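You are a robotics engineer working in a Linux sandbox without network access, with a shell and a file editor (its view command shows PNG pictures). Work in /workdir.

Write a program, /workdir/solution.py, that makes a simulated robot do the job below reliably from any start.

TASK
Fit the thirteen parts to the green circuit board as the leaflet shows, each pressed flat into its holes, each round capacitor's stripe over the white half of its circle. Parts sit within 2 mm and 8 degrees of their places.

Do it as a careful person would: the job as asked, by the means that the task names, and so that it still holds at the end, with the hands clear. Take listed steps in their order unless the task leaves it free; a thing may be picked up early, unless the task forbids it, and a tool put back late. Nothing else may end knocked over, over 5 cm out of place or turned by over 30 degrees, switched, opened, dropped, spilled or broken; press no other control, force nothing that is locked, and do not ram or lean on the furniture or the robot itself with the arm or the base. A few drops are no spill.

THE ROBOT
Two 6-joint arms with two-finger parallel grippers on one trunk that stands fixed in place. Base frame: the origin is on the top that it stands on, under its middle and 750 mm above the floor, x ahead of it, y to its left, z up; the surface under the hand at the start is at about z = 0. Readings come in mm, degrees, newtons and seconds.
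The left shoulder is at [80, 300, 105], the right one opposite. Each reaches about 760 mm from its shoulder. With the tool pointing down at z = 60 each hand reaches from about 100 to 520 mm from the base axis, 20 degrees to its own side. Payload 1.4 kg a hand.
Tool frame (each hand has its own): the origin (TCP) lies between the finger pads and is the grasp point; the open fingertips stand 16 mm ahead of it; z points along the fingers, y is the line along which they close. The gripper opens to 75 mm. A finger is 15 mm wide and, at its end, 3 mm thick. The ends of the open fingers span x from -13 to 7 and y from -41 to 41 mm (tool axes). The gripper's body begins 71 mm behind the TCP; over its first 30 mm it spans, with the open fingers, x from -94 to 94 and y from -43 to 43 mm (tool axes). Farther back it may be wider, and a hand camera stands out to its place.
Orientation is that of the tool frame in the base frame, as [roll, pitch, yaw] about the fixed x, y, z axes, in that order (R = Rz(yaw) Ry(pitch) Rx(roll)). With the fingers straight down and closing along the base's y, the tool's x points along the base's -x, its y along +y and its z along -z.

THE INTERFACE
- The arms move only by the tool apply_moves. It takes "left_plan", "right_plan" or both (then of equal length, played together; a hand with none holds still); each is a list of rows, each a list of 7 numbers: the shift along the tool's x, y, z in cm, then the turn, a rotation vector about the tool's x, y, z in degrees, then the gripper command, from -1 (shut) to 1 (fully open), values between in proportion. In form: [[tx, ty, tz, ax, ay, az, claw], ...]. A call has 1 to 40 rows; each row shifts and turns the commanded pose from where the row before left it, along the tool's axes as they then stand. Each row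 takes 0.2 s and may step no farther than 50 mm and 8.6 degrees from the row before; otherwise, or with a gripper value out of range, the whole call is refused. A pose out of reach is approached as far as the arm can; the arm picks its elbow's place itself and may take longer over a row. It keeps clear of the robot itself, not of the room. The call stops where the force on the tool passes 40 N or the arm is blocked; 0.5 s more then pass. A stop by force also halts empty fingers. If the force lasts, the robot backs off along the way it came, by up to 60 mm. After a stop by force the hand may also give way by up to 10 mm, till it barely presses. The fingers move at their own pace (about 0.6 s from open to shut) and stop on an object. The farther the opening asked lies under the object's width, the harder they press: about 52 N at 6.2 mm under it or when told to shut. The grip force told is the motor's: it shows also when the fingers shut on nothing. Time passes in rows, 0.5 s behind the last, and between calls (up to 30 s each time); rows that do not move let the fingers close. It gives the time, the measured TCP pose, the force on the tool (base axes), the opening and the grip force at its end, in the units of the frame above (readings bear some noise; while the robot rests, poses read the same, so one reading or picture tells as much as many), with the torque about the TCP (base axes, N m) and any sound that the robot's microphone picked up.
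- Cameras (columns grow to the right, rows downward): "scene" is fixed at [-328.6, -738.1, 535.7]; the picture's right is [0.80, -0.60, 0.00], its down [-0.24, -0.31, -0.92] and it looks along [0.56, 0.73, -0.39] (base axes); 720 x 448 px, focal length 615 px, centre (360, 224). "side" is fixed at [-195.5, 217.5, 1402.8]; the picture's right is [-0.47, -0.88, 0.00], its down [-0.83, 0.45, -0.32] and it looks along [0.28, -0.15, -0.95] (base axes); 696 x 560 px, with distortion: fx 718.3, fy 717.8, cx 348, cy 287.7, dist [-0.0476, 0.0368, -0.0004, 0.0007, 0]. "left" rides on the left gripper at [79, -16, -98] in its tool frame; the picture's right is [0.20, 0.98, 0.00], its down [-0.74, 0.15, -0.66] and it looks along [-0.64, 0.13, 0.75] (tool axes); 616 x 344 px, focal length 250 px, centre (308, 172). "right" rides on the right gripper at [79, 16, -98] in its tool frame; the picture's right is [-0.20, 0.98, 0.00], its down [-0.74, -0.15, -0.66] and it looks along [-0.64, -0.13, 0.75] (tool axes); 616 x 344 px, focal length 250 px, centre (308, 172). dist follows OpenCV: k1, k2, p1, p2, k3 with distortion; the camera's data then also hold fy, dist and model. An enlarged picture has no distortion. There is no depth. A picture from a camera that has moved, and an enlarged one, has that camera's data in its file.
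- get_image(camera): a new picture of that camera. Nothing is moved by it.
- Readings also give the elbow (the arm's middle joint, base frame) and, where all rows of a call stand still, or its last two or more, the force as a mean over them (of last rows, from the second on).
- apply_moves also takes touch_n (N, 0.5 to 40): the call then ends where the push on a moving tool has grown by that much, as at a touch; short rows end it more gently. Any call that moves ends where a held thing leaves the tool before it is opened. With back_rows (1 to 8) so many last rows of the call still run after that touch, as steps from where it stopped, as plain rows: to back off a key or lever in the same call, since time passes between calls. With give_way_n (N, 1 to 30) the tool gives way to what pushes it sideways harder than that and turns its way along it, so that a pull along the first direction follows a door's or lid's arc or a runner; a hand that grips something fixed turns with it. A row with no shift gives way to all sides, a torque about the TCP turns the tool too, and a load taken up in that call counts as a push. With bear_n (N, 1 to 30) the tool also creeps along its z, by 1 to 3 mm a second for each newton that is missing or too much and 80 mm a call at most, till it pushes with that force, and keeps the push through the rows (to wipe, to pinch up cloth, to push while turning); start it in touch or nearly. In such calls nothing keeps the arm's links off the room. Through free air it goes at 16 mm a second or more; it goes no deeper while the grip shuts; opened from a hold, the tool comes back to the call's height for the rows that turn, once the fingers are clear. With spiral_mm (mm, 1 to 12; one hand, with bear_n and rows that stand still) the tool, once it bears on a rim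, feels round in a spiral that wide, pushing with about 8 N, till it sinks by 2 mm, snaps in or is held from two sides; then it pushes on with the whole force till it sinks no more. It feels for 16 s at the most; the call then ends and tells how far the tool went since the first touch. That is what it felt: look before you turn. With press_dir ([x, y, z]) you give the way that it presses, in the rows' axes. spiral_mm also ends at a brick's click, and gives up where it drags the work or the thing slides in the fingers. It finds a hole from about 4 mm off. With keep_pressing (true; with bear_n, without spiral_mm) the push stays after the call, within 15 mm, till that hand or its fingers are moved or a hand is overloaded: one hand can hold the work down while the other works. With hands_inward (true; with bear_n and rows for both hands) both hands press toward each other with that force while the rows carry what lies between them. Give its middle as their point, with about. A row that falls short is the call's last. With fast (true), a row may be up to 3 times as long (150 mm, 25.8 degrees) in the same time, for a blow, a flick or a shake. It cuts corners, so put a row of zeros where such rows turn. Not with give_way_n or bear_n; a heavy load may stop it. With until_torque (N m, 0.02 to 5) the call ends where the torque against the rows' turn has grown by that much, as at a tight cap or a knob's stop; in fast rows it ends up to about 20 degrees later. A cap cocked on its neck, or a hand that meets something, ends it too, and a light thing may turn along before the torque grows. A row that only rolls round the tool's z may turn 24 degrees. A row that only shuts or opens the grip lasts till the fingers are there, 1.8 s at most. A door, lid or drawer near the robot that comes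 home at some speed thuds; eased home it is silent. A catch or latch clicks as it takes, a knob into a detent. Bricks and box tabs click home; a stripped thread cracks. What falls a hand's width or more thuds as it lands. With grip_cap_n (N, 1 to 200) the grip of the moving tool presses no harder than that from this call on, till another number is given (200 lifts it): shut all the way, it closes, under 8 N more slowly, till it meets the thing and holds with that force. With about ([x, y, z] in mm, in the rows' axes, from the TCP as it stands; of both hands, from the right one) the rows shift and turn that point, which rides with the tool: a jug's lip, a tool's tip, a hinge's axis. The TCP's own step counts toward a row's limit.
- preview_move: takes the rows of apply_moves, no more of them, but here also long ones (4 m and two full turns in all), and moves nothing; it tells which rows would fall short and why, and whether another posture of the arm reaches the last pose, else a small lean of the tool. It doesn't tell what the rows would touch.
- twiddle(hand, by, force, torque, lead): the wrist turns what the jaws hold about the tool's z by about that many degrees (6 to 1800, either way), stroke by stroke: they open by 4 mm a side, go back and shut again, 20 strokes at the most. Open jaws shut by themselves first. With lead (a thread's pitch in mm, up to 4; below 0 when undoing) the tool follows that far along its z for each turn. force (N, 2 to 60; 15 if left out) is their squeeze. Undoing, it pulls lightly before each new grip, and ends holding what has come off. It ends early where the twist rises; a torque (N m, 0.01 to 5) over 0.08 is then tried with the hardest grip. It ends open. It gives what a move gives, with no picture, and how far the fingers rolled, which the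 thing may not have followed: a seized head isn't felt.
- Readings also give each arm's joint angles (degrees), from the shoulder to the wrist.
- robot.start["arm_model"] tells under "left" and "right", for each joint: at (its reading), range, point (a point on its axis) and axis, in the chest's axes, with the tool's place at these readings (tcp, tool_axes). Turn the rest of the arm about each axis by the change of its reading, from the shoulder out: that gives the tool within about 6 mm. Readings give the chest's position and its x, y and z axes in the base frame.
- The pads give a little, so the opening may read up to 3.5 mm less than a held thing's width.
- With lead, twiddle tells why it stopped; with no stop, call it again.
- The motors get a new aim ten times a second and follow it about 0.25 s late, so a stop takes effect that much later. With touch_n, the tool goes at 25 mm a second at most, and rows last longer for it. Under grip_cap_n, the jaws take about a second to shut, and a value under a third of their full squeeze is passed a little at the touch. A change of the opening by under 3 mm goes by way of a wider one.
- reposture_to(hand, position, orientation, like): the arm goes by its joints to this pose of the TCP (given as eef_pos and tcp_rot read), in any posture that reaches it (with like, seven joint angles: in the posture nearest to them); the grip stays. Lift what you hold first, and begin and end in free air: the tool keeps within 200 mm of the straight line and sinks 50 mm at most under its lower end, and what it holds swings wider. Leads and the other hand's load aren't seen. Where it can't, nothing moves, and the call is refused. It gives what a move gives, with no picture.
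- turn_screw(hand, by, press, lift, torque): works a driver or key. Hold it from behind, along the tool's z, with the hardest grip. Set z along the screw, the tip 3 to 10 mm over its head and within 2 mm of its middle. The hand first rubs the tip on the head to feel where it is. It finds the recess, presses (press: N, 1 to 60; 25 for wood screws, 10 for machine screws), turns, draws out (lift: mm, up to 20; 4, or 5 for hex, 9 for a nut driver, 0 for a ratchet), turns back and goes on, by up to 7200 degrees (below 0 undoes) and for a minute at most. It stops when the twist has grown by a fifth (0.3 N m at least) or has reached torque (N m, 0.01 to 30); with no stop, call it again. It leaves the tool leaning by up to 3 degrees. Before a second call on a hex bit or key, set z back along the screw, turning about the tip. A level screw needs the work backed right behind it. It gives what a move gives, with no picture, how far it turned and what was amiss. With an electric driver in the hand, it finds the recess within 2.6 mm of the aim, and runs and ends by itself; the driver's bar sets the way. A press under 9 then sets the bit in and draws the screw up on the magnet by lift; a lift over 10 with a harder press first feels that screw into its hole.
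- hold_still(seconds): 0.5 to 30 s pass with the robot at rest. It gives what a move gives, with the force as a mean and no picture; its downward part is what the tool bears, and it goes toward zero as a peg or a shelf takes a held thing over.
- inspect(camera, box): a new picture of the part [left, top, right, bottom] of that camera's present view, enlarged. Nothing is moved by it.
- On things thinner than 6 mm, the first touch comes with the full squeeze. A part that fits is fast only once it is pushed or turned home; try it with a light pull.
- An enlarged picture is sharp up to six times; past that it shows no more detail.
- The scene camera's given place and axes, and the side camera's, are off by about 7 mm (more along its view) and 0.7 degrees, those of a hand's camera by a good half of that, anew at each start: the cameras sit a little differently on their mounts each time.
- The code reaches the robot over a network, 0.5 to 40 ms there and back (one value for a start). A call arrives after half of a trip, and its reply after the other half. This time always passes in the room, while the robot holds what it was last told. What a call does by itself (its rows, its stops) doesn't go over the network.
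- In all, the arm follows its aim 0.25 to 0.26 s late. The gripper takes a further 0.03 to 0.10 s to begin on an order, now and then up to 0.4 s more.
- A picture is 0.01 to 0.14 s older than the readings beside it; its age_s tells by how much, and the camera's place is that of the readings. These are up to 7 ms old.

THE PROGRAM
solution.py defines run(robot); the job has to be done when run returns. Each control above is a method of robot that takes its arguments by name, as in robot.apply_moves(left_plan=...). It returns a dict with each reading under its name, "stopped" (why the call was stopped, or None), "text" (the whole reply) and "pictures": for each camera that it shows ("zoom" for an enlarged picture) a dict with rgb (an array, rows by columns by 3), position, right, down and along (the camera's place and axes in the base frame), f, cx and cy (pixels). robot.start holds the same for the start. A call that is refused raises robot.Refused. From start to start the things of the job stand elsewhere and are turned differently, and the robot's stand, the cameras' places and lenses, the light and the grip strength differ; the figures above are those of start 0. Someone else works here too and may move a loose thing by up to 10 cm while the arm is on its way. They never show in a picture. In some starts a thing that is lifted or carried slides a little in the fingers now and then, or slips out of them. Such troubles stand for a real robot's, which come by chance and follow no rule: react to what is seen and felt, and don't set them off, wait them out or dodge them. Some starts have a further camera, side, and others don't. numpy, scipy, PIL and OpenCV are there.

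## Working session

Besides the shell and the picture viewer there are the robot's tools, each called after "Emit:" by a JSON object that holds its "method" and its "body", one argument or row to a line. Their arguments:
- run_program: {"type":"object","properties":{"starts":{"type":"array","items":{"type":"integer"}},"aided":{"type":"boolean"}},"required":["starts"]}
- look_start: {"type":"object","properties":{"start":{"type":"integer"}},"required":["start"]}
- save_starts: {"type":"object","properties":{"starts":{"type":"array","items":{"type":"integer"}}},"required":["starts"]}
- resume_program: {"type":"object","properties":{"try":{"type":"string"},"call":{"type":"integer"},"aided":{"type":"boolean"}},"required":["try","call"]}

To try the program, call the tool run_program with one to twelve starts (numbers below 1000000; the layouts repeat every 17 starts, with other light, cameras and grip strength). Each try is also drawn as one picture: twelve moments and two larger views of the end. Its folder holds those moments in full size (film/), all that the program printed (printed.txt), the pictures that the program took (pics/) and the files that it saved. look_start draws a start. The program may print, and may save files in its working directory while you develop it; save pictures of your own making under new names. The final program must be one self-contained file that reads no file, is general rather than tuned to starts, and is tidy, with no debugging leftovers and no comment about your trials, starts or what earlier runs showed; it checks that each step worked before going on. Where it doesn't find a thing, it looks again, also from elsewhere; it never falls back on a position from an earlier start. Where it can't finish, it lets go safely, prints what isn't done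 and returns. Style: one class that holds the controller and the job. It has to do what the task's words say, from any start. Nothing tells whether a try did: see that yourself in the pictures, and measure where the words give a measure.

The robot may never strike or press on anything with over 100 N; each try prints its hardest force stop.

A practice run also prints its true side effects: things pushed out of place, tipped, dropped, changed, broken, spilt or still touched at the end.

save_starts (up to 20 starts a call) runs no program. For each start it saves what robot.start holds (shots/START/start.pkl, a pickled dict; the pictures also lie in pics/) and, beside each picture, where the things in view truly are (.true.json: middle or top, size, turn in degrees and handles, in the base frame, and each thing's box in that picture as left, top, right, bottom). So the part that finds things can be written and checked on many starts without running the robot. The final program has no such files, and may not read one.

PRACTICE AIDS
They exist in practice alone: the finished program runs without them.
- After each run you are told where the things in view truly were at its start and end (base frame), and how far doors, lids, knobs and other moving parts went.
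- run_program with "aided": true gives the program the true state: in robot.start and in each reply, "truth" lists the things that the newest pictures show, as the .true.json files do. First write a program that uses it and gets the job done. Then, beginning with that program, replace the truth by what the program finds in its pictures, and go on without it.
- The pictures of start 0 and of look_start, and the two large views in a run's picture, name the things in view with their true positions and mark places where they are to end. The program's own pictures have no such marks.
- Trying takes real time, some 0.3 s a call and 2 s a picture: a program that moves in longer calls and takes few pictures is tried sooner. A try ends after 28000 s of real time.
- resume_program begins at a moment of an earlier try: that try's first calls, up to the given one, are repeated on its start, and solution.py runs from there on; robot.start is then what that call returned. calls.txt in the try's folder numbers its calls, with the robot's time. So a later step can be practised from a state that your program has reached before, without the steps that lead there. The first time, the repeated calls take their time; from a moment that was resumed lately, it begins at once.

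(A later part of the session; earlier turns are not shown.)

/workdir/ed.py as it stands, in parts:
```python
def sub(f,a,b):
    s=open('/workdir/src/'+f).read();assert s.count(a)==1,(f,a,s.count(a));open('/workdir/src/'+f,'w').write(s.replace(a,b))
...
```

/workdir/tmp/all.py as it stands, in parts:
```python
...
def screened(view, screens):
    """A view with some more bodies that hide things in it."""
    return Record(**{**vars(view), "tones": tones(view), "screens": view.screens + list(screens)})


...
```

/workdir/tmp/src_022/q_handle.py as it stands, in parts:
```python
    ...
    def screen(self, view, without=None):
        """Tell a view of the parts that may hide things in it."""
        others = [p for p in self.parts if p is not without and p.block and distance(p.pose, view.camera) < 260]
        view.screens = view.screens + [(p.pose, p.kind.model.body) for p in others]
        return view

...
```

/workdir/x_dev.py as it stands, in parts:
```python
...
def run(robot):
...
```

```bash
cd /workdir; export OMP_NUM_THREADS=1; grep -n "measure" -A4 runs/029_start80/log.txt | head -20 | cut -c1-250; cat t_bo.py; diff src_bak_run027/q_handle.py src/q_handle.py | grep -n "register" ; grep -n "def register" -A24 src_bak_run027/q_handle.py; grep -n "def measure" -A22 src_bak_run027/q_handle.py; cat src/f_board.py
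```

```text
47:[358 404s cpu 43] measure
48:  TROUBLE Trouble the board's print doesn't show @ ['advance', 'verify', 'measure', 'measure', 'register', 'register']
49:[367 418s cpu 43] measure
50:  TROUBLE Trouble the board's print doesn't show @ ['advance', 'verify', 'measure', 'measure', 'register', 'register']
51:[373 421s cpu 43] measure
52:  TROUBLE Trouble the board's print doesn't show @ ['advance', 'verify', 'measure', 'measure', 'register', 'register']
53:[379 425s cpu 43] measure
54:  TROUBLE Trouble the board's print doesn't show @ ['advance', 'verify', 'measure', 'measure', 'register', 'register']
55:[385 430s cpu 44] measure
56:  TROUBLE Trouble the board's print doesn't show @ ['advance', 'verify', 'measure', 'measure', 'register', 'register']
57:[391 434s cpu 44] measure
58:  TROUBLE Trouble the board's print doesn't show @ ['advance', 'verify', 'measure', 'measure', 'register', 'register']
59:[398 439s cpu 44] measure
60:  TROUBLE Trouble the board's print doesn't show @ ['advance', 'verify', 'measure', 'measure', 'register', 'register']
61:[404 444s cpu 44] measure
62:  TROUBLE Trouble the board's print doesn't show @ ['advance', 'verify', 'measure', 'measure', 'register', 'register']
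63:[410 449s cpu 44] measure
64:  TROUBLE Trouble the board's print doesn't show @ ['advance', 'verify', 'measure', 'measure', 'register', 'register']
65:[416 453s cpu 44] measure
66:  TROUBLE Trouble the board's print doesn't show @ ['advance', 'verify', 'measure', 'measure', 'register', 'register']
from dev import *
from t_ex import load_view
M=board_model();ims=[]
for f in sorted(glob.glob(f'runs/{sys.argv[1]}_start*/v/bo*.pkl')):
    d=pickle.load(open(f,'rb'));v=load_view(d['view']);v.screens=d['screens'];B=d['board'];fits=[]
    for st in (WIDE,FAR+WIDE):
        fits.append(refine(M,B,[v],st+FINE,belief(B,doubts(B,(2.5,2.5,2.5),(.3,.3,.4)))))
    e=unit(v.camera[:3,3]-B[:3,3]);tag=f.split('start')[1].replace('/v/bo',':')[:-4]
    print(tag,len(d['args']),'el %.0f d %.0f'%(np.degrees(np.arcsin(e[2])),distance(v.camera,B)),[x and ('%.2f %.0f'%(x.support,x.length),untwist(inv(B)@x.pose)[:3].round(1).tolist()) for x in fits[:1]])
    if len(ims)<9 and hash(tag)%3==0:
        im=v.rgb[:,:,::-1].copy();x=fits[0]
        if x:
            p=carry(x.pose,M.edges[::2,:3]);ok=unscreened(v,p)
            for u in project(v,p[ok])[0]:cv2.circle(im,tuple(u.round().astype(int).tolist()),1,(0,0,255),-1)
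        cv2.putText(im,tag,(3,14),0,.5,(0,255,255),1);ims.append(cv2.resize(im,(462,258)))
mont(ims,'tmp/a.png',3)
185:>                 self.register(self.look(hand, top - 15 * UP, 120))
37:    def register(self, view, hiding=(), slid=np.zeros(3)):
38-        """Set a close view right by the board's print, and with it its arm's pose until that travels on.
39-
40-        The print may also seem to have slid by some vector.
41-        """
42-        seen, fits = screened(self.screen(view), hiding), []
43-        guesses = [self.board] + [shift(slid) @ self.board] * bool(slid.any())
44-        for stages, guess in product((WIDE, FAR + WIDE), guesses):
45-            prior = belief(guess, doubts(guess, (2.5, 2.5, 2.5), (0.3, 0.3, 0.4)))
46-            fits += filter(None, [refine(self.print_model, guess, [seen], stages + FINE, prior)])
47-            if fits and fits[-1].support > 0.6:
48-                break
49-        fit = max(fits, key=lambda fit: fit.support, default=None)
50-        if not fit or fit.support < 0.45 or fit.length < 40:
51-            raise Trouble("the board's print doesn't show")
52-        self.arm[view.hand].foot, view.tool, view.camera = self.board @ inv(fit.pose) @ np.array([view.foot, view.tool, view.camera])
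53-        view.doubt = 0.12
54-        view.screens = [self.fingers(view.hand, view.tool), *view.screens[1:]]
55-        return fit
56-
57-    def regard_site(self, hand, part, site, pushing=False):
58-        """See a held part and the board at once, with the other hand's camera too if that watches: the part's pose and the eye's."""
59-        model, foot = part.kind.model, self.arm[hand].foot
60-        view = self.look(hand, carry(self.tool(hand) @ part.grip, [[0, 0, 4]])[0], 95)
61-        P = self.regard_held(hand, part, view=self.screen(view))
379:    def measure(self, part):
380-        """How a part stands against its place on the board, as seen from two sides; None if it doesn't show there."""
381-        kind, seat = part.kind, self.board @ part.seat
382-        middle = carry(seat, [kind.model.middle])[0]
383-        views = self.two_views(middle, 100)
384-        for view in views:
385-            self.register(view)
386-        views = [self.screen(view, part) for view in views]
387-        maps = [cue_maps(view, middle, kind.model.radius + 8) for view in views]
388-        prior, slides = belief(seat, doubts(seat, (2, 2, 3), (5, 5, 8))), np.zeros((len(views), 2))
389-        fit = best_fit(polish(kind.model, seat @ shift(0, 0, lift), views, maps, stages + FINE, prior, slides)
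390-                       for lift, stages in ((0, FINE[:1]), (0, WIDE), (PIN_LENGTH, WIDE)))
391-        if fit and kind.striped:
392-            fit = settle_roll(kind, fit, views, maps)
393-        if not convincing(fit):
394-            return None
395-        return inv(seat) @ fit.pose @ (np.eye(4) if kind.striped else unrolled(kind, fit.pose, seat))
396-
397-    def verify(self, part):
398-        """Count a part as loose again unless one of two looks shows it flat and straight in its place."""
399-        findings = []
400-        for _ in range(2):
401-            found = self.measure(part)


# ---------------------------------------------------------------- the board

# The leaflet's steps in their order: a kind of part and its place, in the frame of the board's top face.
STEPS = (("terminal", 100, 26), ("inlet", -98, -24), ("varistor", -64, 22), ("film capacitor", -94, 22),
         ("coil", 90, -6), ("choke", -62, -24), ("small capacitor", 61, -6), ("small capacitor", 61, -34),
         ("small capacitor", 90, -34), ("transformer", 23, 0), ("large capacitor", -22, -24),
         ("silver heat sink", -24, 27), ("black heat sink", 62, 31))
BOARD_HALF, BOARD_HEIGHT = (108.0, 48.0), 22.0
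CIRCLES = {"coil": 7.2, "small capacitor": 7.0, "large capacitor": 13.1}


def rectangle(half_x, half_y):
    return np.array([(-half_x, -half_y), (half_x, -half_y), (half_x, half_y), (-half_x, half_y)], float)


def arc(radius, start=0.0, end=360.0):
    a = np.radians(np.linspace(start, end, round(radius ** 0.6 * (end - start) / 40) + 1))
    return radius * np.c_[np.cos(a), np.sin(a)]


def board_lines():
    """The white lines on the board, as pairs of end points."""
    strokes = []
    for name, u, v in STEPS:
        size, places = KINDS[name][:2]
        if name == "coil":
            own = [arc(CIRCLES[name])]
        elif name in CIRCLES:
            own, places = [arc(CIRCLES[name], -84, 84)], places[1:]
        else:
            own = [rectangle(size[0] / 2 + 0.5, size[1] / 2 + (1.5 if "sink" in name else 0.5))[[0, 1, 2, 3, 0]]]
        strokes += [stroke + (u, v) for stroke in own + [arc(1.4) + place for place in places]]
    ends = np.concatenate([np.stack([stroke[:-1], stroke[1:]], 1) for stroke in strokes])
    return np.pad(ends, ((0, 0), (0, 0), (0, 1)))


def board_model(with_rim=False):
    """The board's print, and maybe its rim as a second layer."""
    lines, slab = board_lines(), corners(*np.add(BOARD_HALF, 0.1), (-1.6, 0))
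    return Record(edges=np.concatenate([mark(*ends, UP) for ends in lines]), middle=np.zeros(3), lines=lines, line_width=0.8, swell=1e-3,
                  body=bundle([faces_of(slab - 0.1 * UP)]), layers=[build_model([piece(slab, "green", 0.6, 0.6)])] * with_rim)


def flatten(view, frame, half, grain, image=None):
    """A view's picture as it lies on the plane z = 0 of a frame: columns along x, rows along y."""
    back = inv(view.camera) @ frame
    lens = np.array([[view.f, 0, view.centre[0]], [0, view.f, view.centre[1]], [0, 0, 1]])
    grid = np.array([[grain, 0, grain / 2 - half[0]], [0, grain, grain / 2 - half[1]], [0, 0, 1]])
    plane = back[:3, [0, 1, 3]] @ grid
    size = round(2 * half[0] / grain), round(2 * half[1] / grain)
    flat = cv2.warpPerspective(view.rgb if image is None else image, lens @ plane, size, flags=cv2.INTER_LINEAR | cv2.WARP_INVERSE_MAP)
    flat[plane[2, 0] * np.arange(size[0]) + plane[2, 1] * np.arange(size[1])[:, None] + plane[2, 2] < 20] = 0
    return flat


def green_of(rgb):
    red, green, blue = np.moveaxis(rgb.astype(np.float32) + 4, -1, 0)
    return (green > 1.25 * red) & (green > 1.05 * blue)


def board_candidates(view):
    """Rough poses of the large green patches in a view."""
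    frame, half, grain = shift(300, 100, BOARD_HEIGHT), (300, 700), 3.0
    green = cv2.morphologyEx(green_of(flatten(view, frame, half, grain)).astype(np.uint8), cv2.MORPH_CLOSE, np.ones((5, 5)))
    poses = []
    for outline in cv2.findContours(green, cv2.RETR_EXTERNAL, cv2.CHAIN_APPROX_SIMPLE)[0]:
        if 5000 < cv2.contourArea(outline) * grain ** 2 < 45000:
            centre, sides, angle = cv2.minAreaRect(outline)
            place = frame @ shift(*((np.array(centre) + 0.5) * grain - half), 0)
            poses += [place @ turn(0, 0, angle + 90 * (sides[1] > sides[0]) + flip) for flip in (0, 180)]
    return poses


def match_print(model, view, guess, reach):
    """The pose near a guess at which the board's print best covers the white lines on green in a view."""
    grain, half = 1.5, np.array([114, 54])
    drawing = np.zeros(8 * half[::-1], np.uint8)
    cv2.polylines(drawing, np.round((model.lines[..., :2] + half) * 4).astype(np.int32), False, 255, 2)
    drawing = cv2.resize(drawing, None, fx=1 / 6, fy=1 / 6, interpolation=cv2.INTER_AREA)

    def lines(image):
        return cv2.GaussianBlur(np.minimum(cv2.morphologyEx(image, cv2.MORPH_TOPHAT, np.ones((5, 5))), 50).astype(np.float32), (0, 0), 1.1)

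    pattern = lines(drawing)
    pattern -= cv2.GaussianBlur(pattern, (0, 0), 4)
    smooth = cv2.GaussianBlur(view.rgb, (0, 0), max(0.3, 0.4 * grain * view.f / distance(view.camera, guess)))
    toward = unit(view.camera[:3, 3] - guess[:3, 3]) * distance(view.camera, guess)
    best = (-np.inf, guess)
    for scale in (-0.05, 0.0, 0.05):
        for angle in np.arange(-3, 4) * 2.5:
            frame = shift(scale * toward) @ guess @ turn(0, 0, angle)
            flat = flatten(view, frame, half + reach, grain, smooth)
            near_green = cv2.blur(green_of(flat).astype(np.float32), (7, 7)) > 0.2
            _, score, _, at = cv2.minMaxLoc(cv2.matchTemplate(lines(flat[..., 0]) * near_green, pattern, cv2.TM_CCORR))
            best = max(best, (score, frame @ shift(*(np.array(at) * grain - reach), 0)), key=lambda pair: pair[0])
    return best[1]


FAR = ((7.0, 3.5, 2.0), (4.5, 2.2, 1.2))


def locate_board(model, view, guess, reach):
    """The board's pose as a view shows it, from a guess that may be off by reach mm."""
    rough = match_print(model, view, guess, reach)
    loose = np.diag(1 / np.array([15.0, 15, 15, 4, 4, 4]) ** 2)
    blur = max(0.15, 0.35 * distance(view.camera, guess) / view.f)
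    return refine(model, rough, [view], FAR + WIDE + ((1.5, 2 * blur, blur),) * 2, (rough, loose))
```

```bash
cd /workdir; cat src/d_fit.py; cat src/o_survey.py
```

```text
# ---------------------------------------------------------------- fitting a model to pictures

def project(view, points):
    """Pixels and depths of points."""
    local = (points - view.camera[:3, 3]) @ view.camera[:3, :3]
    depth = np.maximum(local[..., 2], 1e-3)
    return local[..., :2] / depth[..., None] * view.f + view.centre, depth


def sample(image, pixels):
    pixels = pixels.astype(np.float32)
    return cv2.remap(image, pixels[..., 0], pixels[..., 1], cv2.INTER_LINEAR, borderMode=cv2.BORDER_REPLICATE)


def in_picture(view, pixels, border=2):
    return ((pixels >= border) & (pixels <= np.array(view.rgb.shape[1::-1]) - 1 - border)).all(-1)


def tones(view):
    """The picture as brightness and two colour differences, evened out for its exposure."""
    if view.tones is None:
        root = np.sqrt(view.rgb.astype(np.float32) + 8)
        mix = np.array([[0.3, 0.5, 0.2], [1.0, -1.0, 0.0], [0.5, 0.5, -1.0]], np.float32)
        view.tones = cv2.GaussianBlur(cv2.transform(root / np.median(root[::8, ::8]), mix), (0, 0), 0.9)
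    return view.tones


def seen_edges(model, eye):
    """Points, directions and weights of the edges that show from an eye, in the model's frame."""
    e = model.edges
    ray = eye - e[:, :3]
    one, two = (ray * e[:, 6:9]).sum(1) > 0, (ray * e[:, 9:12]).sum(1) > 0
    weight = np.where(one != two, e[:, 12], e[:, 13] * one)
    k = np.flatnonzero(weight)
    k = k[~hidden(model.body, e[k, :3], eye, -0.05)]
    return e[k, :3], e[k, 3:6], weight[k] * np.linalg.norm(np.cross(e[k, 3:6], unit(ray[k])), axis=1)


def seen_spots(model, eye):
    """Points, seen areas and paints of the face spots that show from an eye."""
    s = model.spots
    facing = (unit(eye - s[:, :3]) * s[:, 3:6]).sum(1)
    k = np.flatnonzero(facing > 0.15)
    k = k[~hidden(model.body, s[k, :3], eye, -0.05)]
    return s[k, :3], s[k, 6] * facing[k], s[k, 7].astype(int)


def unscreened(view, points, grow=0.6):
    """Which points neither the balls nor the convex bodies that a view knows of hide from it."""
    eye = view.camera[:3, 3]
    balls = view.balls[:, :3] - eye
    along = np.clip(unit(points - eye) @ balls.T, 0, np.linalg.norm(points - eye, axis=1)[:, None])
    clear = ((balls ** 2).sum(1) - along ** 2 > view.balls[:, 3] ** 2).all(1)
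    for frame, pack in view.screens:
        back = inv(frame)
        clear[clear] = ~hidden(pack, carry(back, points[clear]), carry(back, [eye])[0], grow)
    return clear


def screened(view, screens):
    """A view with some more bodies that hide things in it."""
    return Record(**{**vars(view), "tones": tones(view), "screens": view.screens + list(screens)})


def trace_edges(model, T, view, slide, reach, thin=1):
    """Look across each of the model's edges, up to reach mm to each side, for steps or white lines in the picture."""
    points, along, weight = (a[::thin] for a in seen_edges(model, carry(inv(T), [view.camera[:3, 3]])[0]))
    points, along = carry(T, points) + view.camera[:3, :2] @ slide, along @ T[:3, :3].T
    pixels, depth = project(view, points)
    keep = in_picture(view, pixels, 4) & unscreened(view, points)
    if keep.sum() < 6:
        return None
    points, along, weight, pixels, depth = (a[keep] for a in (points, along, weight * thin, pixels, depth))
    across = unit(np.cross(along, points - view.camera[:3, 3]))
    scale = (view.f / depth)[:, None]
    normal = unit(across @ view.camera[:3, :2])
    gain = np.linalg.norm(across @ view.camera[:3, :2], axis=1)
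    step = max(reach / 16, 0.7 / scale.mean())
    offsets = step * np.arange(-np.ceil(reach / step) - 2, np.ceil(reach / step) + 3)
    line = pixels[:, None] + (normal * scale)[:, None] * offsets[:, None]
    glaring = sample(view.rgb, pixels[:, None] + (normal * scale)[:, None] * [[-1.0], [1.0]]).min((1, 2)) > GLARE
    weight = weight * np.where(glaring, 0.3, 1.0)
    side = (normal[:, ::-1] * [1, -1] * scale * 0.35)[:, None]
    rows = [sample(tones(view), line + k * side) for k in (-1, 0, 1)]
    mean = (rows[0] + rows[1] + rows[2]) / 3
    if model.line_width:
        lag = max(1, round(max(model.line_width, 2 / scale.mean()) / step))
        light = np.pad(mean[..., 0] + mean[..., 1], ((0, 0), (lag - 1, lag - 1)), "edge")
        one, two = light[:, lag:-lag] - light[:, :-2 * lag], light[:, lag:-lag] - light[:, 2 * lag:]
        slope = np.maximum(np.minimum(one + two, 5 * np.minimum(one, two)), 0) / 6
    else:
        rise = ((mean[:, 2:] - mean[:, :-2]) ** 2).sum(-1)
        stray = ((rows[2] - rows[0])[:, 1:-1] ** 2).sum(-1) * (step / 0.35) ** 2
        slope = np.sqrt(np.maximum(rise - stray, 0)) / min(1.0, 2 * step * scale.mean() / 3)
    before, peak, after = slope[:, :-2], slope[:, 1:-1], slope[:, 2:]
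    strength = np.where((peak > before) & (peak >= after), peak ** 2 / (peak ** 2 + EDGE_STEP ** 2), 0)
    best = np.argsort(-strength, axis=1)[:, :6]
    before, peak, after, strength = (np.take_along_axis(a, best, 1) for a in (before, peak, after, strength))
    offset = offsets[2:-2][best] + step * np.clip((before - after) / (2 * (before + after - 2 * peak) - 1e-9), -0.5, 0.5)
    return Record(points=points, across=across / gain[:, None], weight=weight, offset=offset, strength=strength, pixels=pixels)


EDGE_STEP, GLARE = 0.035, 232
FINE = ((0.9, 0.3, 0.15), (0.7, 0.15, 0.11))
WIDE = ((3.2, 1.6, 0.9), (2.2, 0.9, 0.5), (1.4, 0.5, 0.3))


def doubts(R, shifts, turns):
    """The covariance of a pose that may shift along and turn about the axes R by these spreads."""
    R = np.kron(np.eye(2), R[:3, :3])
    return R @ np.diag(np.r_[shifts, turns] ** 2.0) @ R.T


def belief(T, covariance):
    return T, np.linalg.inv(covariance)


def refine(model, T, views, stages, prior=None, slides=None):
    """Pull a model's pose onto the edges in the views.

    Each stage is (reach, first spread, last spread) in mm. The prior is a pose with an information matrix for
    shifts of the model's middle and turns about it. Each view may slide sideways by its own doubt, and the model
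    may swell by some percent, as its seen size tells little about its distance.
    """
    slides = np.zeros((len(views), 2)) if slides is None else slides.copy()
    x = np.zeros(7 + slides.size)
    hold = np.repeat([1 / v.doubt ** 2 for v in views], 2)
    for reach, first, last in stages:
        centre = carry(T, [model.middle])[0]
        rows, traces = [], []
        for (k, view), layer in product(enumerate(views), (model, *model.layers)):
            trace = trace_edges(layer, T, view, slides[k], reach, 2 if reach > 1.5 else 1)
            if trace:
                J = np.zeros((len(trace.points), len(x)))
                J[:, :3], J[:, 3:6] = trace.across, np.radians(np.cross(trace.points - centre, trace.across))
                J[:, 6 + 2 * k:8 + 2 * k] = trace.across @ view.camera[:3, :2]
                J[:, -1] = (trace.across * (trace.points - centre)).sum(1) / 100
                rows.append(J)
                traces.append(trace)
        if not traces:
            return None
        J = np.concatenate(rows)
        weight, offset, strength = (np.concatenate([getattr(t, n) for t in traces]) for n in ("weight", "offset", "strength"))
        base, pull = np.diag(np.r_[[1e-3] * 3, [3e-4] * 3, hold, model.swell ** -2]), np.r_[np.zeros(6), -hold * slides.ravel(), 0]
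        if prior:
            wanted = np.r_[carry(prior[0], [model.middle])[0] - centre, rotvec(prior[0] @ inv(T))]
            base[:6, :6] += prior[1]
            pull[:6] = prior[1] @ wanted
        x[:-1] = 0
        for spread in np.geomspace(first, last, 4):
            match = strength * np.exp(-0.5 * ((offset - (J @ x)[:, None]) / spread) ** 2)
            match *= (weight / (match.sum(1) + 0.3) / (4 * spread ** 2))[:, None]
            information = base + (J.T * match.sum(1)) @ J
            x = np.linalg.solve(information, pull + J.T @ (match * offset).sum(1))
        T = shift(centre + x[:3]) @ turn(x[3:6]) @ shift(-centre) @ T
        slides += x[6:-1].reshape(-1, 2)
    support = (strength * np.exp(-0.5 * ((offset - (J @ x)[:, None]) / max(last, 0.16)) ** 2)).max(1)
    return Record(pose=T, slides=slides, swell=x[-1], support=support @ weight / weight.sum(), length=weight.sum(),
                  evidence=(support - 0.36) @ weight, spread=np.linalg.inv(information)[:6, :6])

    # ------------------------------------------------------------ finding the parts

    def scan(self, spots, count):
        """Whole pictures from above that between them show each of some spots from several places."""
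        for hand in HANDS:
            self.rest(hand)
        hands, postures, eyes, worth = [], [], [], []
        for hand in (hand for hand in HANDS if not self.held[hand]):
            self.width[hand] = OPEN
            q, places = (np.concatenate(a) for a in zip(*(self.viewpoints(hand, [spot], 230, 380, (60, 90), 300)
                                                          for spot in self.rng.choice(spots, 40))))
            rays = spots - places[:, None]
            steep = ramp(-unit(rays)[..., 2], 0.6, 0.9) * ramp(np.linalg.norm(rays, axis=-1), 600, 350)
            hands += [hand] * len(q)
            postures += list(q)
            eyes += list(places)
            worth += list(steep * self.shown(hand, self.tool_at(hand, q), spots, 6))
        need, fresh, chosen, views = np.ones(len(spots)), np.ones(len(eyes)), [], []
        for _ in range(min(count, len(eyes))):
            k = np.argmax(fresh * (worth @ need))
            need *= 1 - 0.6 * worth[k]
            fresh *= ramp(np.linalg.norm(eyes - eyes[k], axis=1), 10, 130)
            chosen.append(k)
        for hand in HANDS:
            for _ in self.tour(hand, [postures[k] for k in chosen if hands[k] == hand]):
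                views.append(self.look(hand))
        return views

    def two_views(self, spot, span, hands=HANDS):
        """Close views of a spot from two sides, by the hand that gets there best."""
        for near, far in ((140, 230), (200, 340), (280, 480)):
            for hand in sorted(hands, key=lambda hand: (abs(spot[1] - SIDE[hand] * BASE_Y) - 120 * self.is_out(hand))):
                if self.held[hand]:
                    continue
                self.rest(OTHER[hand])
                self.width[hand] = OPEN
                q, eyes = self.viewpoints(hand, corners(16, 16, 10) + spot, near, far, (42, 85), 5000)
                outlooks, views = unit(eyes - spot), []
                cost = -4 * self.unblocked(spot, eyes) - 1.5 * outlooks[:, 2]
                for _ in range(4 if len(q) > 10 else 0):
                    k = np.argmin(cost + np.abs(q - self.true_joints(hand)).max(1) / 80)
                    apart = np.degrees(np.arccos(np.clip(outlooks @ outlooks[k], -1, 1)))
                    try:
                        self.travel(hand, q[k])
                    except NoWay:
                        cost += 3 * ramp(apart, 25, 10)
                        continue
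                    views.append(self.look(hand, spot, span))
                    views[-1].doubt = 0.8
                    if len(views) == 2:
                        return views
                    cost += 5 * ramp(apart, 45, 0)
        return []

    def unblocked(self, spot, eyes):
        """The share of the sight lines to a spot's surroundings that no obstacle crosses, for each eye."""
        ends = corners(9, 9, 0.0)[::2] + spot
        lines = ends[:, None] + unit(eyes[:, None] - ends)[:, :, None] * np.array([8, 16, 25, 36, 50, 75, 110.0])[:, None]
        blocks = [b for b in self.blocks() if gaps(np.r_[spot, 0.0][None], [b]) > 1]
        return (gaps(np.concatenate([lines, 0 * lines[..., :1]], -1), blocks, 5.0) > 0).mean(1)

    def screen(self, view, without=None, fixtures=False):
        """A view with the parts, and maybe the fixtures, that may hide things in it."""
        screens = [block_screen(b, 2.5) for b in self.fixtures[:3] if fixtures]
        for part in self.parts:
            pixel, depth = project(view, carry(part.pose, [part.kind.model.middle])[0])
            if part is not without and part.block and in_picture(view, pixel, -1.3 * part.kind.model.radius * view.f / max(depth, 40)):
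                screens.append((part.pose, part.kind.model.body))
        return screened(view, screens)

    def examine(self, spot, kinds, doubt=6.0):
        """Look closely at a spot; the best fit of one of some kinds of part there, or None."""
        floor = floor_heights(self.fixtures, spot)
        centre = np.r_[spot[:2], floor + 10]
        half = max(kind.model.radius for kind in kinds) + 2.5 * doubt
        views = [self.screen(view, fixtures=True) for view in self.two_views(centre, 2 * half)]
        if not views:
            return None
        maps = [cue_maps(view, centre, half) for view in views]
        trials = [(*rough_poses(kind, maps, centre, floor, self.rng, doubt, 4000), kind) for kind in kinds]
        fits = []
        for poses, _, kind in sorted(trials, key=lambda trial: -trial[1][0])[:3]:
            fit = find_pose(kind, views, maps, poses)
            if fit and fit.score > max([15] + [0.5 * other.score for other in fits]):
                fit = improve(kind, fit, views, maps, self.rng)
                fit.kind, fit.quality = kind, fit.support + 0.2 * fit.colour
                fits.append(fit)
        return best_fit(fit for fit in fits if fit.support > 0.44 and fit.quality > 0.52 and fit.score > 55)

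    def lacking(self, quality=0.0):
        """The kinds of which not all parts are found, by fits of some quality."""
        found = [part.kind.name for part in self.parts if part.quality > quality]
        return [kind for name, kind in self.kinds.items() if found.count(name) < [step[0] for step in STEPS].count(name)]

    def take_in(self, fit):
        """Note a part that was found. Of too many of one kind, the loose one that fits worst is dropped."""
        part = Record(kind=fit.kind, quality=fit.quality, slot=None, grip=None, fitted=False, fast=False, sure=True)
        self.lay(part, fit.pose)
        self.oddments = [b for b in self.oddments if not covered(b, fit.pose[:3, 3], 10)]
        wanted = any(kind is fit.kind for kind in self.lacking())
        self.parts.append(part)
        if not wanted:
            self.forget(min((p for p in self.loose() if p.kind is fit.kind), key=lambda p: p.quality))

    def loose(self):
        return [part for part in self.parts if not part.fitted and not self.holder(part)]

    def forget(self, part):
        self.parts = [other for other in self.parts if other is not part]

    def survey(self, around=None):
        """Look for the parts that are lacking, all over the bench or round a place."""
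        cells = bench_cells(self.board)
        spots = cells[15:190:13, 40:-35:13].reshape(-1, 3)
        if around is not None:
            spots = spots[np.argsort(np.linalg.norm(spots - around, axis=1))[:50]]
        chart = chart_bench(self.scan(spots, 16 if around is None else 5), cells, self.fixtures + self.fixed[1:])
        first = around is None and not self.parts
        if first:
            self.walls = back_blocks(chart)
        for part in self.loose():
            if chart.odd[footprint(part.kind, part.pose, cells, 0)].mean() < 0.25:
                self.forget(part)
        tries = np.zeros(chart.odd.shape)
        place = self.board[:3, 3] if around is None else around
        unlikely = ramp(np.linalg.norm(cells - place, axis=-1), *((470, 520) if around is None else (110, 200)))
        for _ in range(32 if around is None else 6):
            for part in self.loose():
                chart.small &= ~footprint(part.kind, part.pose, cells, 6)
            depth = blob_depths(chart)
            merit = np.minimum(depth, 8) + 0.15 * depth - 6 * unlikely - 3 * tries
            merit[(depth < 5) | (cells[..., 0] > 515)] = -np.inf
            near = 1 - np.linalg.norm(cells - self.tool(max(HANDS, key=self.is_out))[:3, 3], axis=-1) / 120
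            k = np.unravel_index(np.argmax(merit + near * (merit > 8)), merit.shape)
            if merit[k] < (2 if self.lacking() else 7) or not self.lacking(0.68):
                break
            fit = self.examine(cells[k], self.kinds.values())
            if fit:
                self.take_in(fit)
            tries += np.linalg.norm(cells - cells[k], axis=-1) < (9 if fit else 12 + depth[k])
        if first:
            self.walls = back_blocks(chart)
            self.oddments = [b for b in blob_blocks(chart) if not any(covered(b, part.pose[:3, 3]) for part in self.parts)]

    def comb_board(self, around, radius):
        """Look for lacking parts on the board and its holder, where the map of the bench tells nothing."""
        spots = carry(self.board, [(u, v, 0) for u in np.linspace(-100, 100, 6) for v in (-40, 0, 40)])
        apart = np.linalg.norm((spots - around)[:, :2], axis=1)
        for spot in spots[np.argsort(apart)[:(apart < radius).sum()]]:
            fit = self.lacking() and self.examine(spot, self.lacking(), 12.0)
            if fit:
                self.take_in(fit)
```

```bash
cd /workdir; export OMP_NUM_THREADS=1; python3 - <<'E'
from ed import *
sub('src/q_handle.py','''        seen, fits = screened(self.screen(view), hiding), []
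''','''        seen, fits = screened(self.screen(view), hiding), []
        seen.doubt = 1e-3
''')
E
cat ed.py; cat > t_sum2.py <<'E'
import re,subprocess,sys
o=subprocess.run(['python3','t_sum.py']+sys.argv[1:],capture_output=True,text=True).stdout
for l in o.split('\n'):
    l=re.sub(r'(m!)+(!FAIL)?','',l);l=re.sub(r' \w+@\d+:(?= |$)','',l);l=re.sub(r' \w+@\d+:(?= |$)','',l);l=re.sub(r' \w+@\d+:PH?s?I\.{1,2}\*+(?= |$)','',l)
    print(l[:700])
E
python3 t_sum2.py 029
```

```text
def sub(f,a,b):
    s=open('/workdir/src/'+f).read();assert s.count(a)==1,(f,a,s.count(a));open('/workdir/src/'+f,'w').write(s.replace(a,b))
def swap(f,name,new):
    """replace a whole def (method or function) by name"""
    import re
    s=open('/workdir/src/'+f).read();m=re.search(r'^( *)def '+name+r'\(',s,re.M);assert m,(f,name);ind=m[1]
    e=re.compile(r'\n+(?='+' {0,%d}'%len(ind)+r'[^ \n])').search(s,m.end());end=e.start() if e else len(s.rstrip('\n'))
    open('/workdir/src/'+f,'w').write(s[:m.start()]+new.strip('\n')+s[end:])
80 end rss 230 4272s cpu 184 | choke@2343:P!eVeePI.** small@3025:PWsDePHsI.** small@3827:PHsI....^^.**
81 end rss 220 4231s cpu 300 | film@1357:Veeeeeeeeeeeeeeeeeeeeeeeeeeeeeeeeeee!e!e!e!e!e!e!e!e!e!e!e!!FAIL
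82 end rss 222 4396s cpu 390 | terminal@152:!PDePH!H!HI.** varistor@982:VeeeeeeeeeeeeeeeeeeeeeeeeeeeeeeeeeeeeeeeeeeeeeeeeeeVeeeeeeeeeeeeeeeeeeeeeeeeeeeeeeeeeeeeeeeeeeeeeeeeeeVeeeeeeeeeeeeeeeeeeeeeeeeeeeeeeeeeeeeeeeeeeeeeeeeee!FAIL coil@3000:PWsI.** small@4049:P!PHsDPHsI.**
83 end rss 210 4207s cpu 199 | terminal@141:Ge!e!e!e!e!e!e!e!e!e!e!e!e!e!!FAIL inlet@485:GeVeeGeGeGePHI.** coil@1605:PDePHsI.** small@2710:P!PHsI.** small@3406:PHsI.^^.**
84 end rss 222 4203s cpu 184 | terminal@159:PDePHI.** varistor@921:PD#~!eVeeePDePHI. film@1408:GeGeGeGePDePHI.** small@3236:PHsDPDePHsI.** small@4085:ePHsI.**
175 end rss 205 4205s cpu 191 | inlet@653:PWI.** varistor@964:P!P!P!P!GeP!GePDePHI.** film@1403:PDePHI.**
176 end rss 252 4217s cpu 184 | terminal@153:PHI.. film@1325:Ge!e!e!e!e!e!eGe!e!e!e!e!eGePH!H!HI.** small@3132:PDPDePHsI.** small@3938:ePHsI.**
177 end rss 210 4230s cpu 202 | terminal@141:P!P!P!P!PH!H!HI.!DePHI.** varistor@1049:GePHI.** small@4010:PWsI.**
179 end rss 229 4284s cpu 204 | terminal@141:PWI.** coil@1870:PWsI.**
181 end rss 237 4249s cpu 189 | inlet@566:PI.....**^^...^^!sDePI.** choke@2572:PH!H!H!H!DePHI.** small@3294:PHsI. small@4057:PHsI.**^^......**^^
5479 Trouble the board's print doesn't show 
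37 Missing no hand can take the 
10 Missing the fingers missed the 
8 NoWay no free way for the arm 
2 Stopped the arm fell short 
1 Missing the is not where it was 
1 Trouble the fingers did not get to their place 
1 NoWay the has the fingers 
1 NoWay the arm fell short 
1 Trouble the arm can't reach that far 
1 Trouble the did not go into its holes 
Traceback (most recent call last):
  File "<stdin>", line 2, in <module>
  File "/workdir/ed.py", line 2, in sub
    s=open('/workdir/src/'+f).read();assert s.count(a)==1,(f,a,s.count(a));open('/workdir/src/'+f,'w').write(s.replace(a,b))
      ~~~~^^^^^^^^^^^^^^^^^^^
FileNotFoundError: [Errno 2] No such file or directory: '/workdir/src/src/q_handle.py'
```

```bash
cd /workdir; export OMP_NUM_THREADS=1; python3 - <<'E'
from ed import *
sub('q_handle.py','''        seen, fits = screened(self.screen(view), hiding), []
''','''        seen, fits = screened(self.screen(view), hiding), []
        seen.doubt = 1e-3
''')
E
cat src/p_plan.py src/j_bench.py
```

```text
    # ------------------------------------------------------------ choosing grasps

    def ill_fame(self, hand, T):
        """A cost for tool poses near those at which a hand has failed."""
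        return sum(4 * ramp(distance(T, P), 25, 3) * ramp(angle_between(T, P), 40, 5) for by, P in self.failures if by == hand)

    def pose_cost(self, hand, part, T, widths):
        """How awkward tool poses are for a hand that comes down to them with these openings."""
        (q, above), room = self.solve(hand, np.stack([T, shift(0, 0, 35) @ T]))
        cost = 2 * shortfall(room.min(0), 3, 14) + 5 * (1 + T[:, 2, 2])
        cost += self.ill_fame(hand, T)
        k = np.flatnonzero(np.isfinite(cost))
        if len(k):
            spot = T[k, :3, 3].mean(0)
            blocks = [b for b in self.blocks(part) if gaps(np.r_[spot, 0.0][None], [b], 150.0) < 150]
            cost[k] += 0.5 * shortfall(skin_gaps(T[k], widths[k], blocks), 0.3, 1.2)
            k = np.flatnonzero(np.isfinite(cost))
            cost[k] += 3 * shortfall(skin_gaps(shift(0, 0, 4) @ T[k], widths[k], blocks), 0.8, 4.5)
            k = np.flatnonzero(np.isfinite(cost))
        if len(k):
            balls = arm_balls(hand, self.arm[hand].foot, q[k], np.r_[hand_balls(hand), finger_balls(35)])
            cost[k] += 2 * shortfall(self.room_around(balls[:, :-14], self.blocks(part), self.body(OTHER[hand], REST)), 4, 20)
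            cost[k] += 4 * shortfall(self.guard_room(hand, np.stack([q[k], above[k]])).min(0), 1, 16)
        return cost

    def pick_grasps(self, hand, part, P):
        """The grasps by which a hand can take a part that lies at P, their costs and their openings."""
        G = grasps(part.kind, P, 45)
        G = G[(carry(P @ G, [[TIP_MIDDLE, 0, TIP]])[:, 0, 2] > 0) & (self.solve(hand, P @ G)[1] > 3)]
        cost = hold_cost(part.kind, G)
        G, cost = G[np.isfinite(cost)], cost[np.isfinite(cost)]
        widths = grasp_width(part.kind, G)
        wide, narrow = (self.pose_cost(hand, part, P @ G, widths + extra) + extra_cost for extra, extra_cost in ((14, 0), (7, 1)))
        return Record(poses=G, cost=cost + np.minimum(wide, narrow), openings=widths + np.where(wide <= narrow, 14, 7))

    def slot_costs(self, hand, part, G):
        """For each way round that a part may sit in its place, how awkward grasps are there."""
        costs = []
        for way in part.kind.symmetries:
            T = self.board @ part.slot @ way @ G
            lean = 4 * shortfall(-T[:, 2, 2], np.cos(np.radians(36)), np.cos(np.radians(12)))
            costs.append(lean + self.pose_cost(hand, part, T, grasp_width(part.kind, G) + 5))
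        return np.array(costs)

    def slot_grasps(self, hand, part):
        """A choice of the grasps with which a hand can fit a part, and their costs."""
        G = grasps(part.kind, np.eye(4), 31)
        G = G[(np.abs(G[:, 2, 1]) < 0.01) & (carry(G, [[TIP_MIDDLE, 0, TIP]])[:, 0, 2] > 3)]
        cost = 1.5 * hold_cost(part.kind, G)
        G, cost = G[np.isfinite(cost)], cost[np.isfinite(cost)]
        cost += self.slot_costs(hand, part, G).min(0)
        k = np.argsort(cost)[:min(400, np.isfinite(cost).sum())]
        return G[k], cost[k]

    def pair_cost(self, giver, kind, given, taken):
        """How tight it is for the other hand to take a part by these grasps while the giver holds it by one."""
        D, cost = inv(given) @ taken, np.zeros(len(taken))
        own, widths = grasp_width(kind, given), grasp_width(kind, taken)
        for width in np.unique(widths):
            k, least = np.flatnonzero(widths == width), np.full(len(taken), np.inf)
            for open_own, open_other, back in ((0, 0, 0), (0, 12, 0), (12, 0, 0), (0, 12, 14), (12, 0, 14)):
                if len(k):
                    fingers, bodies = hand_gaps(giver, own + open_own, OTHER[giver], width + open_other, D[k] @ shift(0, 0, -back))
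                    least[k] = np.minimum(least[k], np.minimum(fingers, bodies / 4))
                    k = k[least[k] > 0.8]
            cost[widths == width] = 5 * shortfall(least[widths == width], 0.8, 4.0)
        return cost

    def stance(self, hand, q):
        return arm_balls(hand, self.arm[hand].foot, q, np.r_[finger_balls(40), hand_balls(hand)])

    def air_blocks(self):
        return self.fixed + self.walls + [block(np.eye(4), 2000, 2000, (0, 40))]

    def middle_stances(self, hand):
        """Free tool poses of a hand in the air between the arms, and their joint angles."""
        if hand not in self.stances:
            T = pose(Rotation.random(60000, random_state=0).as_matrix(), self.rng.uniform((170, -190, 80), (330, 190, 260), (60000, 3)))
            q, room = self.solve(hand, T)
            T, q = T[room > 8], q[room > 8]
            free = self.room_around(self.stance(hand, q), self.air_blocks(), self.body(OTHER[hand], REST)) > 22
            free &= guard_gap(q) > 25
            self.stances[hand] = T[free], q[free]
        return self.stances[hand]

    def meeting(self, giver, D):
        """The giver's joint angles at which the other hand best reaches the pose D in the giver's tool frame, or None."""
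        taker = OTHER[giver]
        T, q = self.middle_stances(giver)
        other, room = self.solve(taker, T @ D)
        T, q, other, room = T[room > 8], q[room > 8], other[room > 8], room[room > 8]
        if not len(T):
            return None
        room = np.minimum(room, self.solve(taker, T @ D @ shift(0, 0, -50))[1])
        one, two = self.stance(giver, q), self.stance(taker, other)
        apart = np.minimum(self.room_around(two, self.air_blocks(), one[:, :LINKS]), ball_gaps(one, two[:, :LINKS]) - 20)
        apart = np.minimum(apart, guard_gap(other) - 10)
        over_board = (np.abs(carry(inv(self.board), T[:, :3, 3])[:, :2]) < np.add(BOARD_HALF, 25)).all(1)
        cost = shortfall(room, 6, 22) + shortfall(apart, 6, 30) + T[:, 2, 3] / 150 + 0.3 * over_board
        cost += self.ill_fame(giver, T)
        return q[np.argmin(cost)] if np.isfinite(cost.min()) else None

    def plan_handover(self, giver, part, given, given_cost):
        """The best pair of one of the giver's grasps and a grasp with which the other hand can fit the part, or None."""
        taken, taken_cost = self.slot_grasps(OTHER[giver], part)
        if not (len(taken) and len(given)):
            return None
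        costs, unpaired = taken_cost + given_cost[:, None], np.ones(len(given), bool)
        for _ in range(len(given) + 25):
            a, b = np.unravel_index(np.argmin(costs + 0.3 * unpaired[:, None]), costs.shape)
            if not np.isfinite(costs[a, b]):
                break
            if unpaired[a]:
                costs[a] += self.pair_cost(giver, part.kind, given[a], taken)
                unpaired[a] = False
                continue
            joints = self.meeting(giver, inv(given[a]) @ taken[b])
            if joints is not None:
                return Record(cost=costs[a, b] + 2, given=a, taken=taken[b], joints=joints)
            costs[np.ix_(angle_between(given, given[a]) < 5, angle_between(taken, taken[b]) < 5)] = np.inf
        return None

    def plan_pick(self, part, P):
        """The best way to take a part that lies at P: to fit it at once, to hand it over, or only to move it."""
        options = {hand: self.pick_grasps(hand, part, P) for hand in HANDS}
        options = {hand: option for hand, option in options.items() if np.isfinite(option.cost).any()}
        plans = []

        def offer(hand, k, cost):
            plans.append(Record(cost=cost, hand=hand, grasp=options[hand].poses[k], opening=options[hand].openings[k]))

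        for hand, option in options.items():
            k = np.argsort(option.cost)[:1500]
            direct = option.cost[k] + self.slot_costs(hand, part, option.poses[k]).min(0)
            offer(hand, k[np.argmin(direct)], direct.min())
            offer(hand, k[0], option.cost[k[0]] + DETOUR)
        for hand, option in options.items():
            if min(plan.cost for plan in plans) > option.cost.min() + 3:
                k = varied(option.poses, option.cost, 70)
                handover = self.plan_handover(hand, part, option.poses[k], option.cost[k])
                if handover:
                    offer(hand, k[handover.given], handover.cost)
        return min(plans, key=lambda plan: plan.cost, default=None)

    def spot_cost(self, part, spots):
        """How awkward it would be to take a part from some spots on the bench."""
        around = [b for b in self.blocks(part) if b.pose[2, 3] + b.half[2] > 3]
        balls = np.c_[spots[:, :2], np.tile([8.0, 0.0], (len(spots), 1))][:, None]
        room = np.minimum(gaps(balls, around, 90.0), rod_gaps(np.abs(balls), GUARD_STAND) - 15) - part.kind.model.radius
        reach = np.hypot(spots[:, 0] - BASE_X, np.abs(spots[:, 1]) - BASE_Y)
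        return 8 * ramp(room, 55, -10) ** 2 + 12 * ramp(reach, 380, 620) + 3 * ramp(reach, 190, 110)

    def plan_drag(self, part, count=2500):
        """The best way to shove a part to a better spot with shut fingertips, or None."""
        points = carry(part.pose, np.r_[part.kind.body, part.kind.tips])
        centre, floor = carry(part.pose, [part.kind.centre])[0], points[:, 2].min()
        points[:, 2] = np.maximum(points[:, 2], floor + 4)
        ways = (self.board[:3, :3] @ axis_rot(2, np.arange(0, 360, 10)))[:, :, 0]
        steps = ways[:, None] * np.arange(0, 81, 10)[:, None]
        around = [b for b in self.blocks(part) if b.pose[2, 3] + b.half[2] > floor + 4]
        free = gaps(np.pad(points + steps[:, :, None], ((0, 0),) * 3 + ((0, 1),)), around)
        open_way = np.logical_and.accumulate(free >= min(free[0, 0] - 0.8, 2.0), axis=1)
        costs = self.spot_cost(part, (centre + steps).reshape(-1, 3)).reshape(free.shape) + np.linalg.norm(steps, axis=-1) / 60
        costs = np.where(open_way, costs, np.inf)[:, 2:]
        k = np.flatnonzero(np.isfinite(costs.min(1)))
        if not len(k):
            return None
        k = k[self.rng.integers(len(k), size=count)]
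        behind = ((centre - points) @ ways[k].T).max(0) + self.rng.uniform(4, 30, count)
        tips = np.c_[centre[:2] - ways[k, :2] * behind[:, None], floor + self.rng.uniform(3, 8, count)]
        leans, yaws = (axis_rot(2, self.rng.uniform(0, 360, count)) for _ in range(2))
        R = rot(leans[:, :, 0] * self.rng.uniform(0, 55, (count, 1))) @ yaws @ TOOL_DOWN
        T, step = pose(R, tips) @ shift(-TIP_MIDDLE, 0, -TIP), steps[k, 2 + costs[k].argmin(1)]
        ends = pose(None, step + ways[k] * np.maximum(behind - part.kind.size.max() / 2, 0)[:, None]) @ T
        base = costs[k].min(1) + behind / 12 + shortfall(skin_gaps(T, 0, [part.block]), 2.0, 3.5)
        plans, shut = [], np.zeros(count)
        for hand in HANDS:
            cost = base + (self.pose_cost(hand, part, T, shut) + self.pose_cost(hand, part, ends, shut)) / 2
            best = np.argmin(cost)
            plans.append(Record(cost=cost[best], hand=hand, start=T[best], end=ends[best], step=step[best]))
        return min((plan for plan in plans if np.isfinite(plan.cost)), key=lambda plan: plan.cost, default=None)


# ---------------------------------------------------------------- a map of the bench

CELL = 3.0
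LEAFLET = (-170.0, 265.0)  # the stretch along y, from the board's middle, that is kept clear of even where nothing shows


def floor_heights(fixtures, spots):
    """The height of what lies under some spots."""
    return np.max([2 * b.half[2] * covered(b, spots) for b in fixtures], axis=0)


def fixture_blocks(board):
    """The two foam plates beside the board, its holder, and the four tabs that fix that to the bench."""
    base = board @ shift(0, 0, -board[2, 3])
    plates = [block(base @ shift(u, 0, 0), 83, 94, (0, 14)) for u in (-245, 245)]
    tabs = [block(base @ shift(u, v, 0), 13, 7, (0, 2.5)) for u, v in rectangle(109, 70)]
    return plates + [block(base, 123.5, 63.5, (0, board[2, 3]))] + tabs


def bench_cells(board):
    """The middles of the map's cells: rows along x, columns along y."""
    x, y = np.meshgrid(np.arange(-45, 560, CELL), board[1, 3] + np.arange(-600, 600, CELL), indexing="ij")
    return np.dstack([x, y, 0 * x])


def covered(b, points, margin=0.0):
    """Which points lie over or under a block that stands upright."""
    return (np.abs((points - b.pose[:3, 3]) @ b.pose[:3, :2]) < b.half[:2] + margin).all(-1)


def block_screen(b, shrink=0.0):
    half = b.half - shrink
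    points = lathe([(half[0], -half[2]), (half[0], half[2])], sides=10) if b.round else corners(*half)
    return b.pose, bundle([faces_of(points)])


def sight_weights(view, cells, screens):
    """The pixels at which a view shows the cells, and how much it counts for each."""
    pixels, depth = project(view, cells)
    rays = cells - view.camera[:3, 3]
    weight = ramp(-unit(rays)[..., 2], 0.35, 0.85) * ramp(np.linalg.norm(rays, axis=-1), 800, 350)
    shown = in_picture(view, pixels, 3) & (depth > 40) & (weight > 0)
    shown[shown] = unscreened(view, cells[shown], 3.0)
    shown[shown] = unscreened(Record(camera=view.camera, balls=view.balls[:0], screens=screens), cells[shown])
    return pixels, weight * shown


def chart_bench(views, cells, fixtures):
    """For each cell: how surely something lies on the bench or the plate there, how pale that is, and whether it was seen."""
    on_plate = covered(fixtures[0], cells) | covered(fixtures[1], cells)
    points = cells + UP * (3 + 14 * on_plate[..., None])
    screens = [block_screen(b) for b in fixtures]
    odd, pale, total = np.zeros((3, *on_plate.shape))
    for view in views:
        pixels, weight = sight_weights(view, points, screens)
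        slopes = np.sqrt(sum((cv2.Sobel(tones(view), cv2.CV_32F, *d, scale=0.125) ** 2).sum(-1) for d in ((1, 0), (0, 1))))
        rough, shade = sample(cv2.blur(slopes, (3, 3)), pixels), sample(tones(view), pixels)
        light, tint = shade[..., 0], shade[..., 1:] / shade[..., :1]
        for floor in (on_plate, ~on_plate):
            usual = floor & (weight > 0) & (cells[..., 0] < 380) & (rough < 0.02)
            if usual.sum() > 150:
                change, level = tint - np.median(tint[usual], axis=0), light / np.median(light[usual])
                cream = ramp(level, 1.05, 1.15) * ramp(change[..., 1], 0.015, 0.035) * ramp(change[..., 1], 0.14, 0.1)
                signs = ramp(np.linalg.norm(change, axis=-1), 0.04, 0.08), ramp(rough / light, 0.02, 0.04), ramp(level, 0.72, 0.6)
                odd += weight * floor * np.maximum.reduce([*signs, cream])
                pale += weight * floor * cream
                total += weight * floor
    odd = cv2.GaussianBlur((odd + 0.02) / (total + 0.02), (0, 0), 0.7)
    seen = total > 0.03
    core = (cv2.blur(ramp(odd, 0.4, 0.7) * (seen | (cells[..., 0] > 385)), (21, 21)) > 0.96).astype(np.uint8)
    large, fringe = (cv2.dilate(core, np.ones((size, size))) > 0 for size in (21, 25))
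    _, patches, sizes, _ = cv2.connectedComponentsWithStats((odd <= 0.5).astype(np.uint8), connectivity=4)
    solid = (odd > 0.5) | (sizes[patches, cv2.CC_STAT_AREA] < 170)
    along = cells[0, :, 1] - cells[0, :, 1].mean()
    leaflet = (along > LEAFLET[0]) & (along < LEAFLET[1])
    small = solid & seen & ~fringe & ~(leaflet & (cells[..., 0] > 400))
    return Record(cells=cells, odd=odd, pale=pale / (total + 0.02), large=large, fringe=fringe, leaflet=leaflet, small=small)


def wall_blocks(x, y, leaning):
    """What stands on the bench from x on: a card that leans back, or low things with such a card behind them."""
    card = block(shift(x + 110 * (not leaning), 0, 0) @ turn(0, 18, 0), (0, 300), y, (0, 300))
    return [card] if leaning else [card, block(shift(x, 0, 0), (0, 300), y, (0, 106))]


def back_blocks(chart):
    """Blocks over the large things at the back of the bench, with the ragged bits that hang on to them."""
    x, y = chart.cells[:, 0, 0], chart.cells[0, :, 1]
    ragged = (blob_depths(chart) > 2) & ((x > 410) & (x < 520))[:, None]
    _, patches = cv2.connectedComponents(cv2.dilate((ragged | chart.fringe).astype(np.uint8), np.ones((5, 5))))
    ragged &= np.isin(patches, patches[chart.large]) & (cv2.dilate(chart.large.astype(np.uint8), np.ones((51, 61))) > 0)
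    taken = (chart.large | ragged | (x > 540)[:, None]) & (x > 360)[:, None]
    front = np.argmax(taken, axis=0)
    behind = np.minimum(front + np.arange(2, 10)[:, None], len(x) - 1)
    leaning = cv2.blur(np.take_along_axis(chart.pale, behind, 0), (15, 1)).mean(0) > 0.25
    front[chart.leaflet] = min(np.percentile(front[chart.leaflet], 20), np.argmax(x > 410))
    leaning = cv2.morphologyEx((leaning | chart.leaflet)[None].astype(np.uint8), cv2.MORPH_CLOSE, np.ones((1, 41)))[0] > 0
    blocks, first = [], 0
    for k in range(1, len(y) + 1):
        if k == len(y) or leaning[k] != leaning[first] or np.ptp(front[first:k + 1]) > 2 + (k - first < 10) * 12:
            ends = y[first] - (CELL if first else 1000), y[k - 1] + (CELL if k < len(y) else 1000)
            blocks += wall_blocks(x[front[first:k].min()] + CELL, ends, leaning[first])
            first = k
    return blocks


def blob_depths(chart):
    """How deep each cell lies inside a small thing."""
    return CELL * (cv2.distanceTransform(chart.small.astype(np.uint8), cv2.DIST_L2, 5) - 0.5)


def blob_blocks(chart):
    """Blocks over the small things on a chart."""
    blocks = []
    cores = (blob_depths(chart) > 8) & (chart.cells[..., 0] < 510)
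    for outline in cv2.findContours(cores.astype(np.uint8), cv2.RETR_EXTERNAL, cv2.CHAIN_APPROX_SIMPLE)[0]:
        middle, sides, angle = cv2.minAreaRect(outline[:, 0, ::-1])
        frame = shift(chart.cells[0, 0] + CELL * np.r_[middle, 0]) @ turn(0, 0, angle)
        blocks.append(block(frame, *(CELL * np.array(sides) / 2 + 7), (0, 30)))
    return blocks


def footprint(kind, P, cells, margin):
    """Which cells lie under a part, or within a margin of that."""
    outline = (carry(P, np.r_[kind.body, kind.tips])[:, :2] - cells[0, 0, :2]) / CELL
    mask = np.zeros(cells.shape[:2], np.uint8)
    cv2.fillConvexPoly(mask, cv2.convexHull(np.round(outline[:, ::-1]).astype(np.int32)), 1)
    return cv2.dilate(mask, np.ones((3, 3)), iterations=round(margin / CELL)) > 0
```

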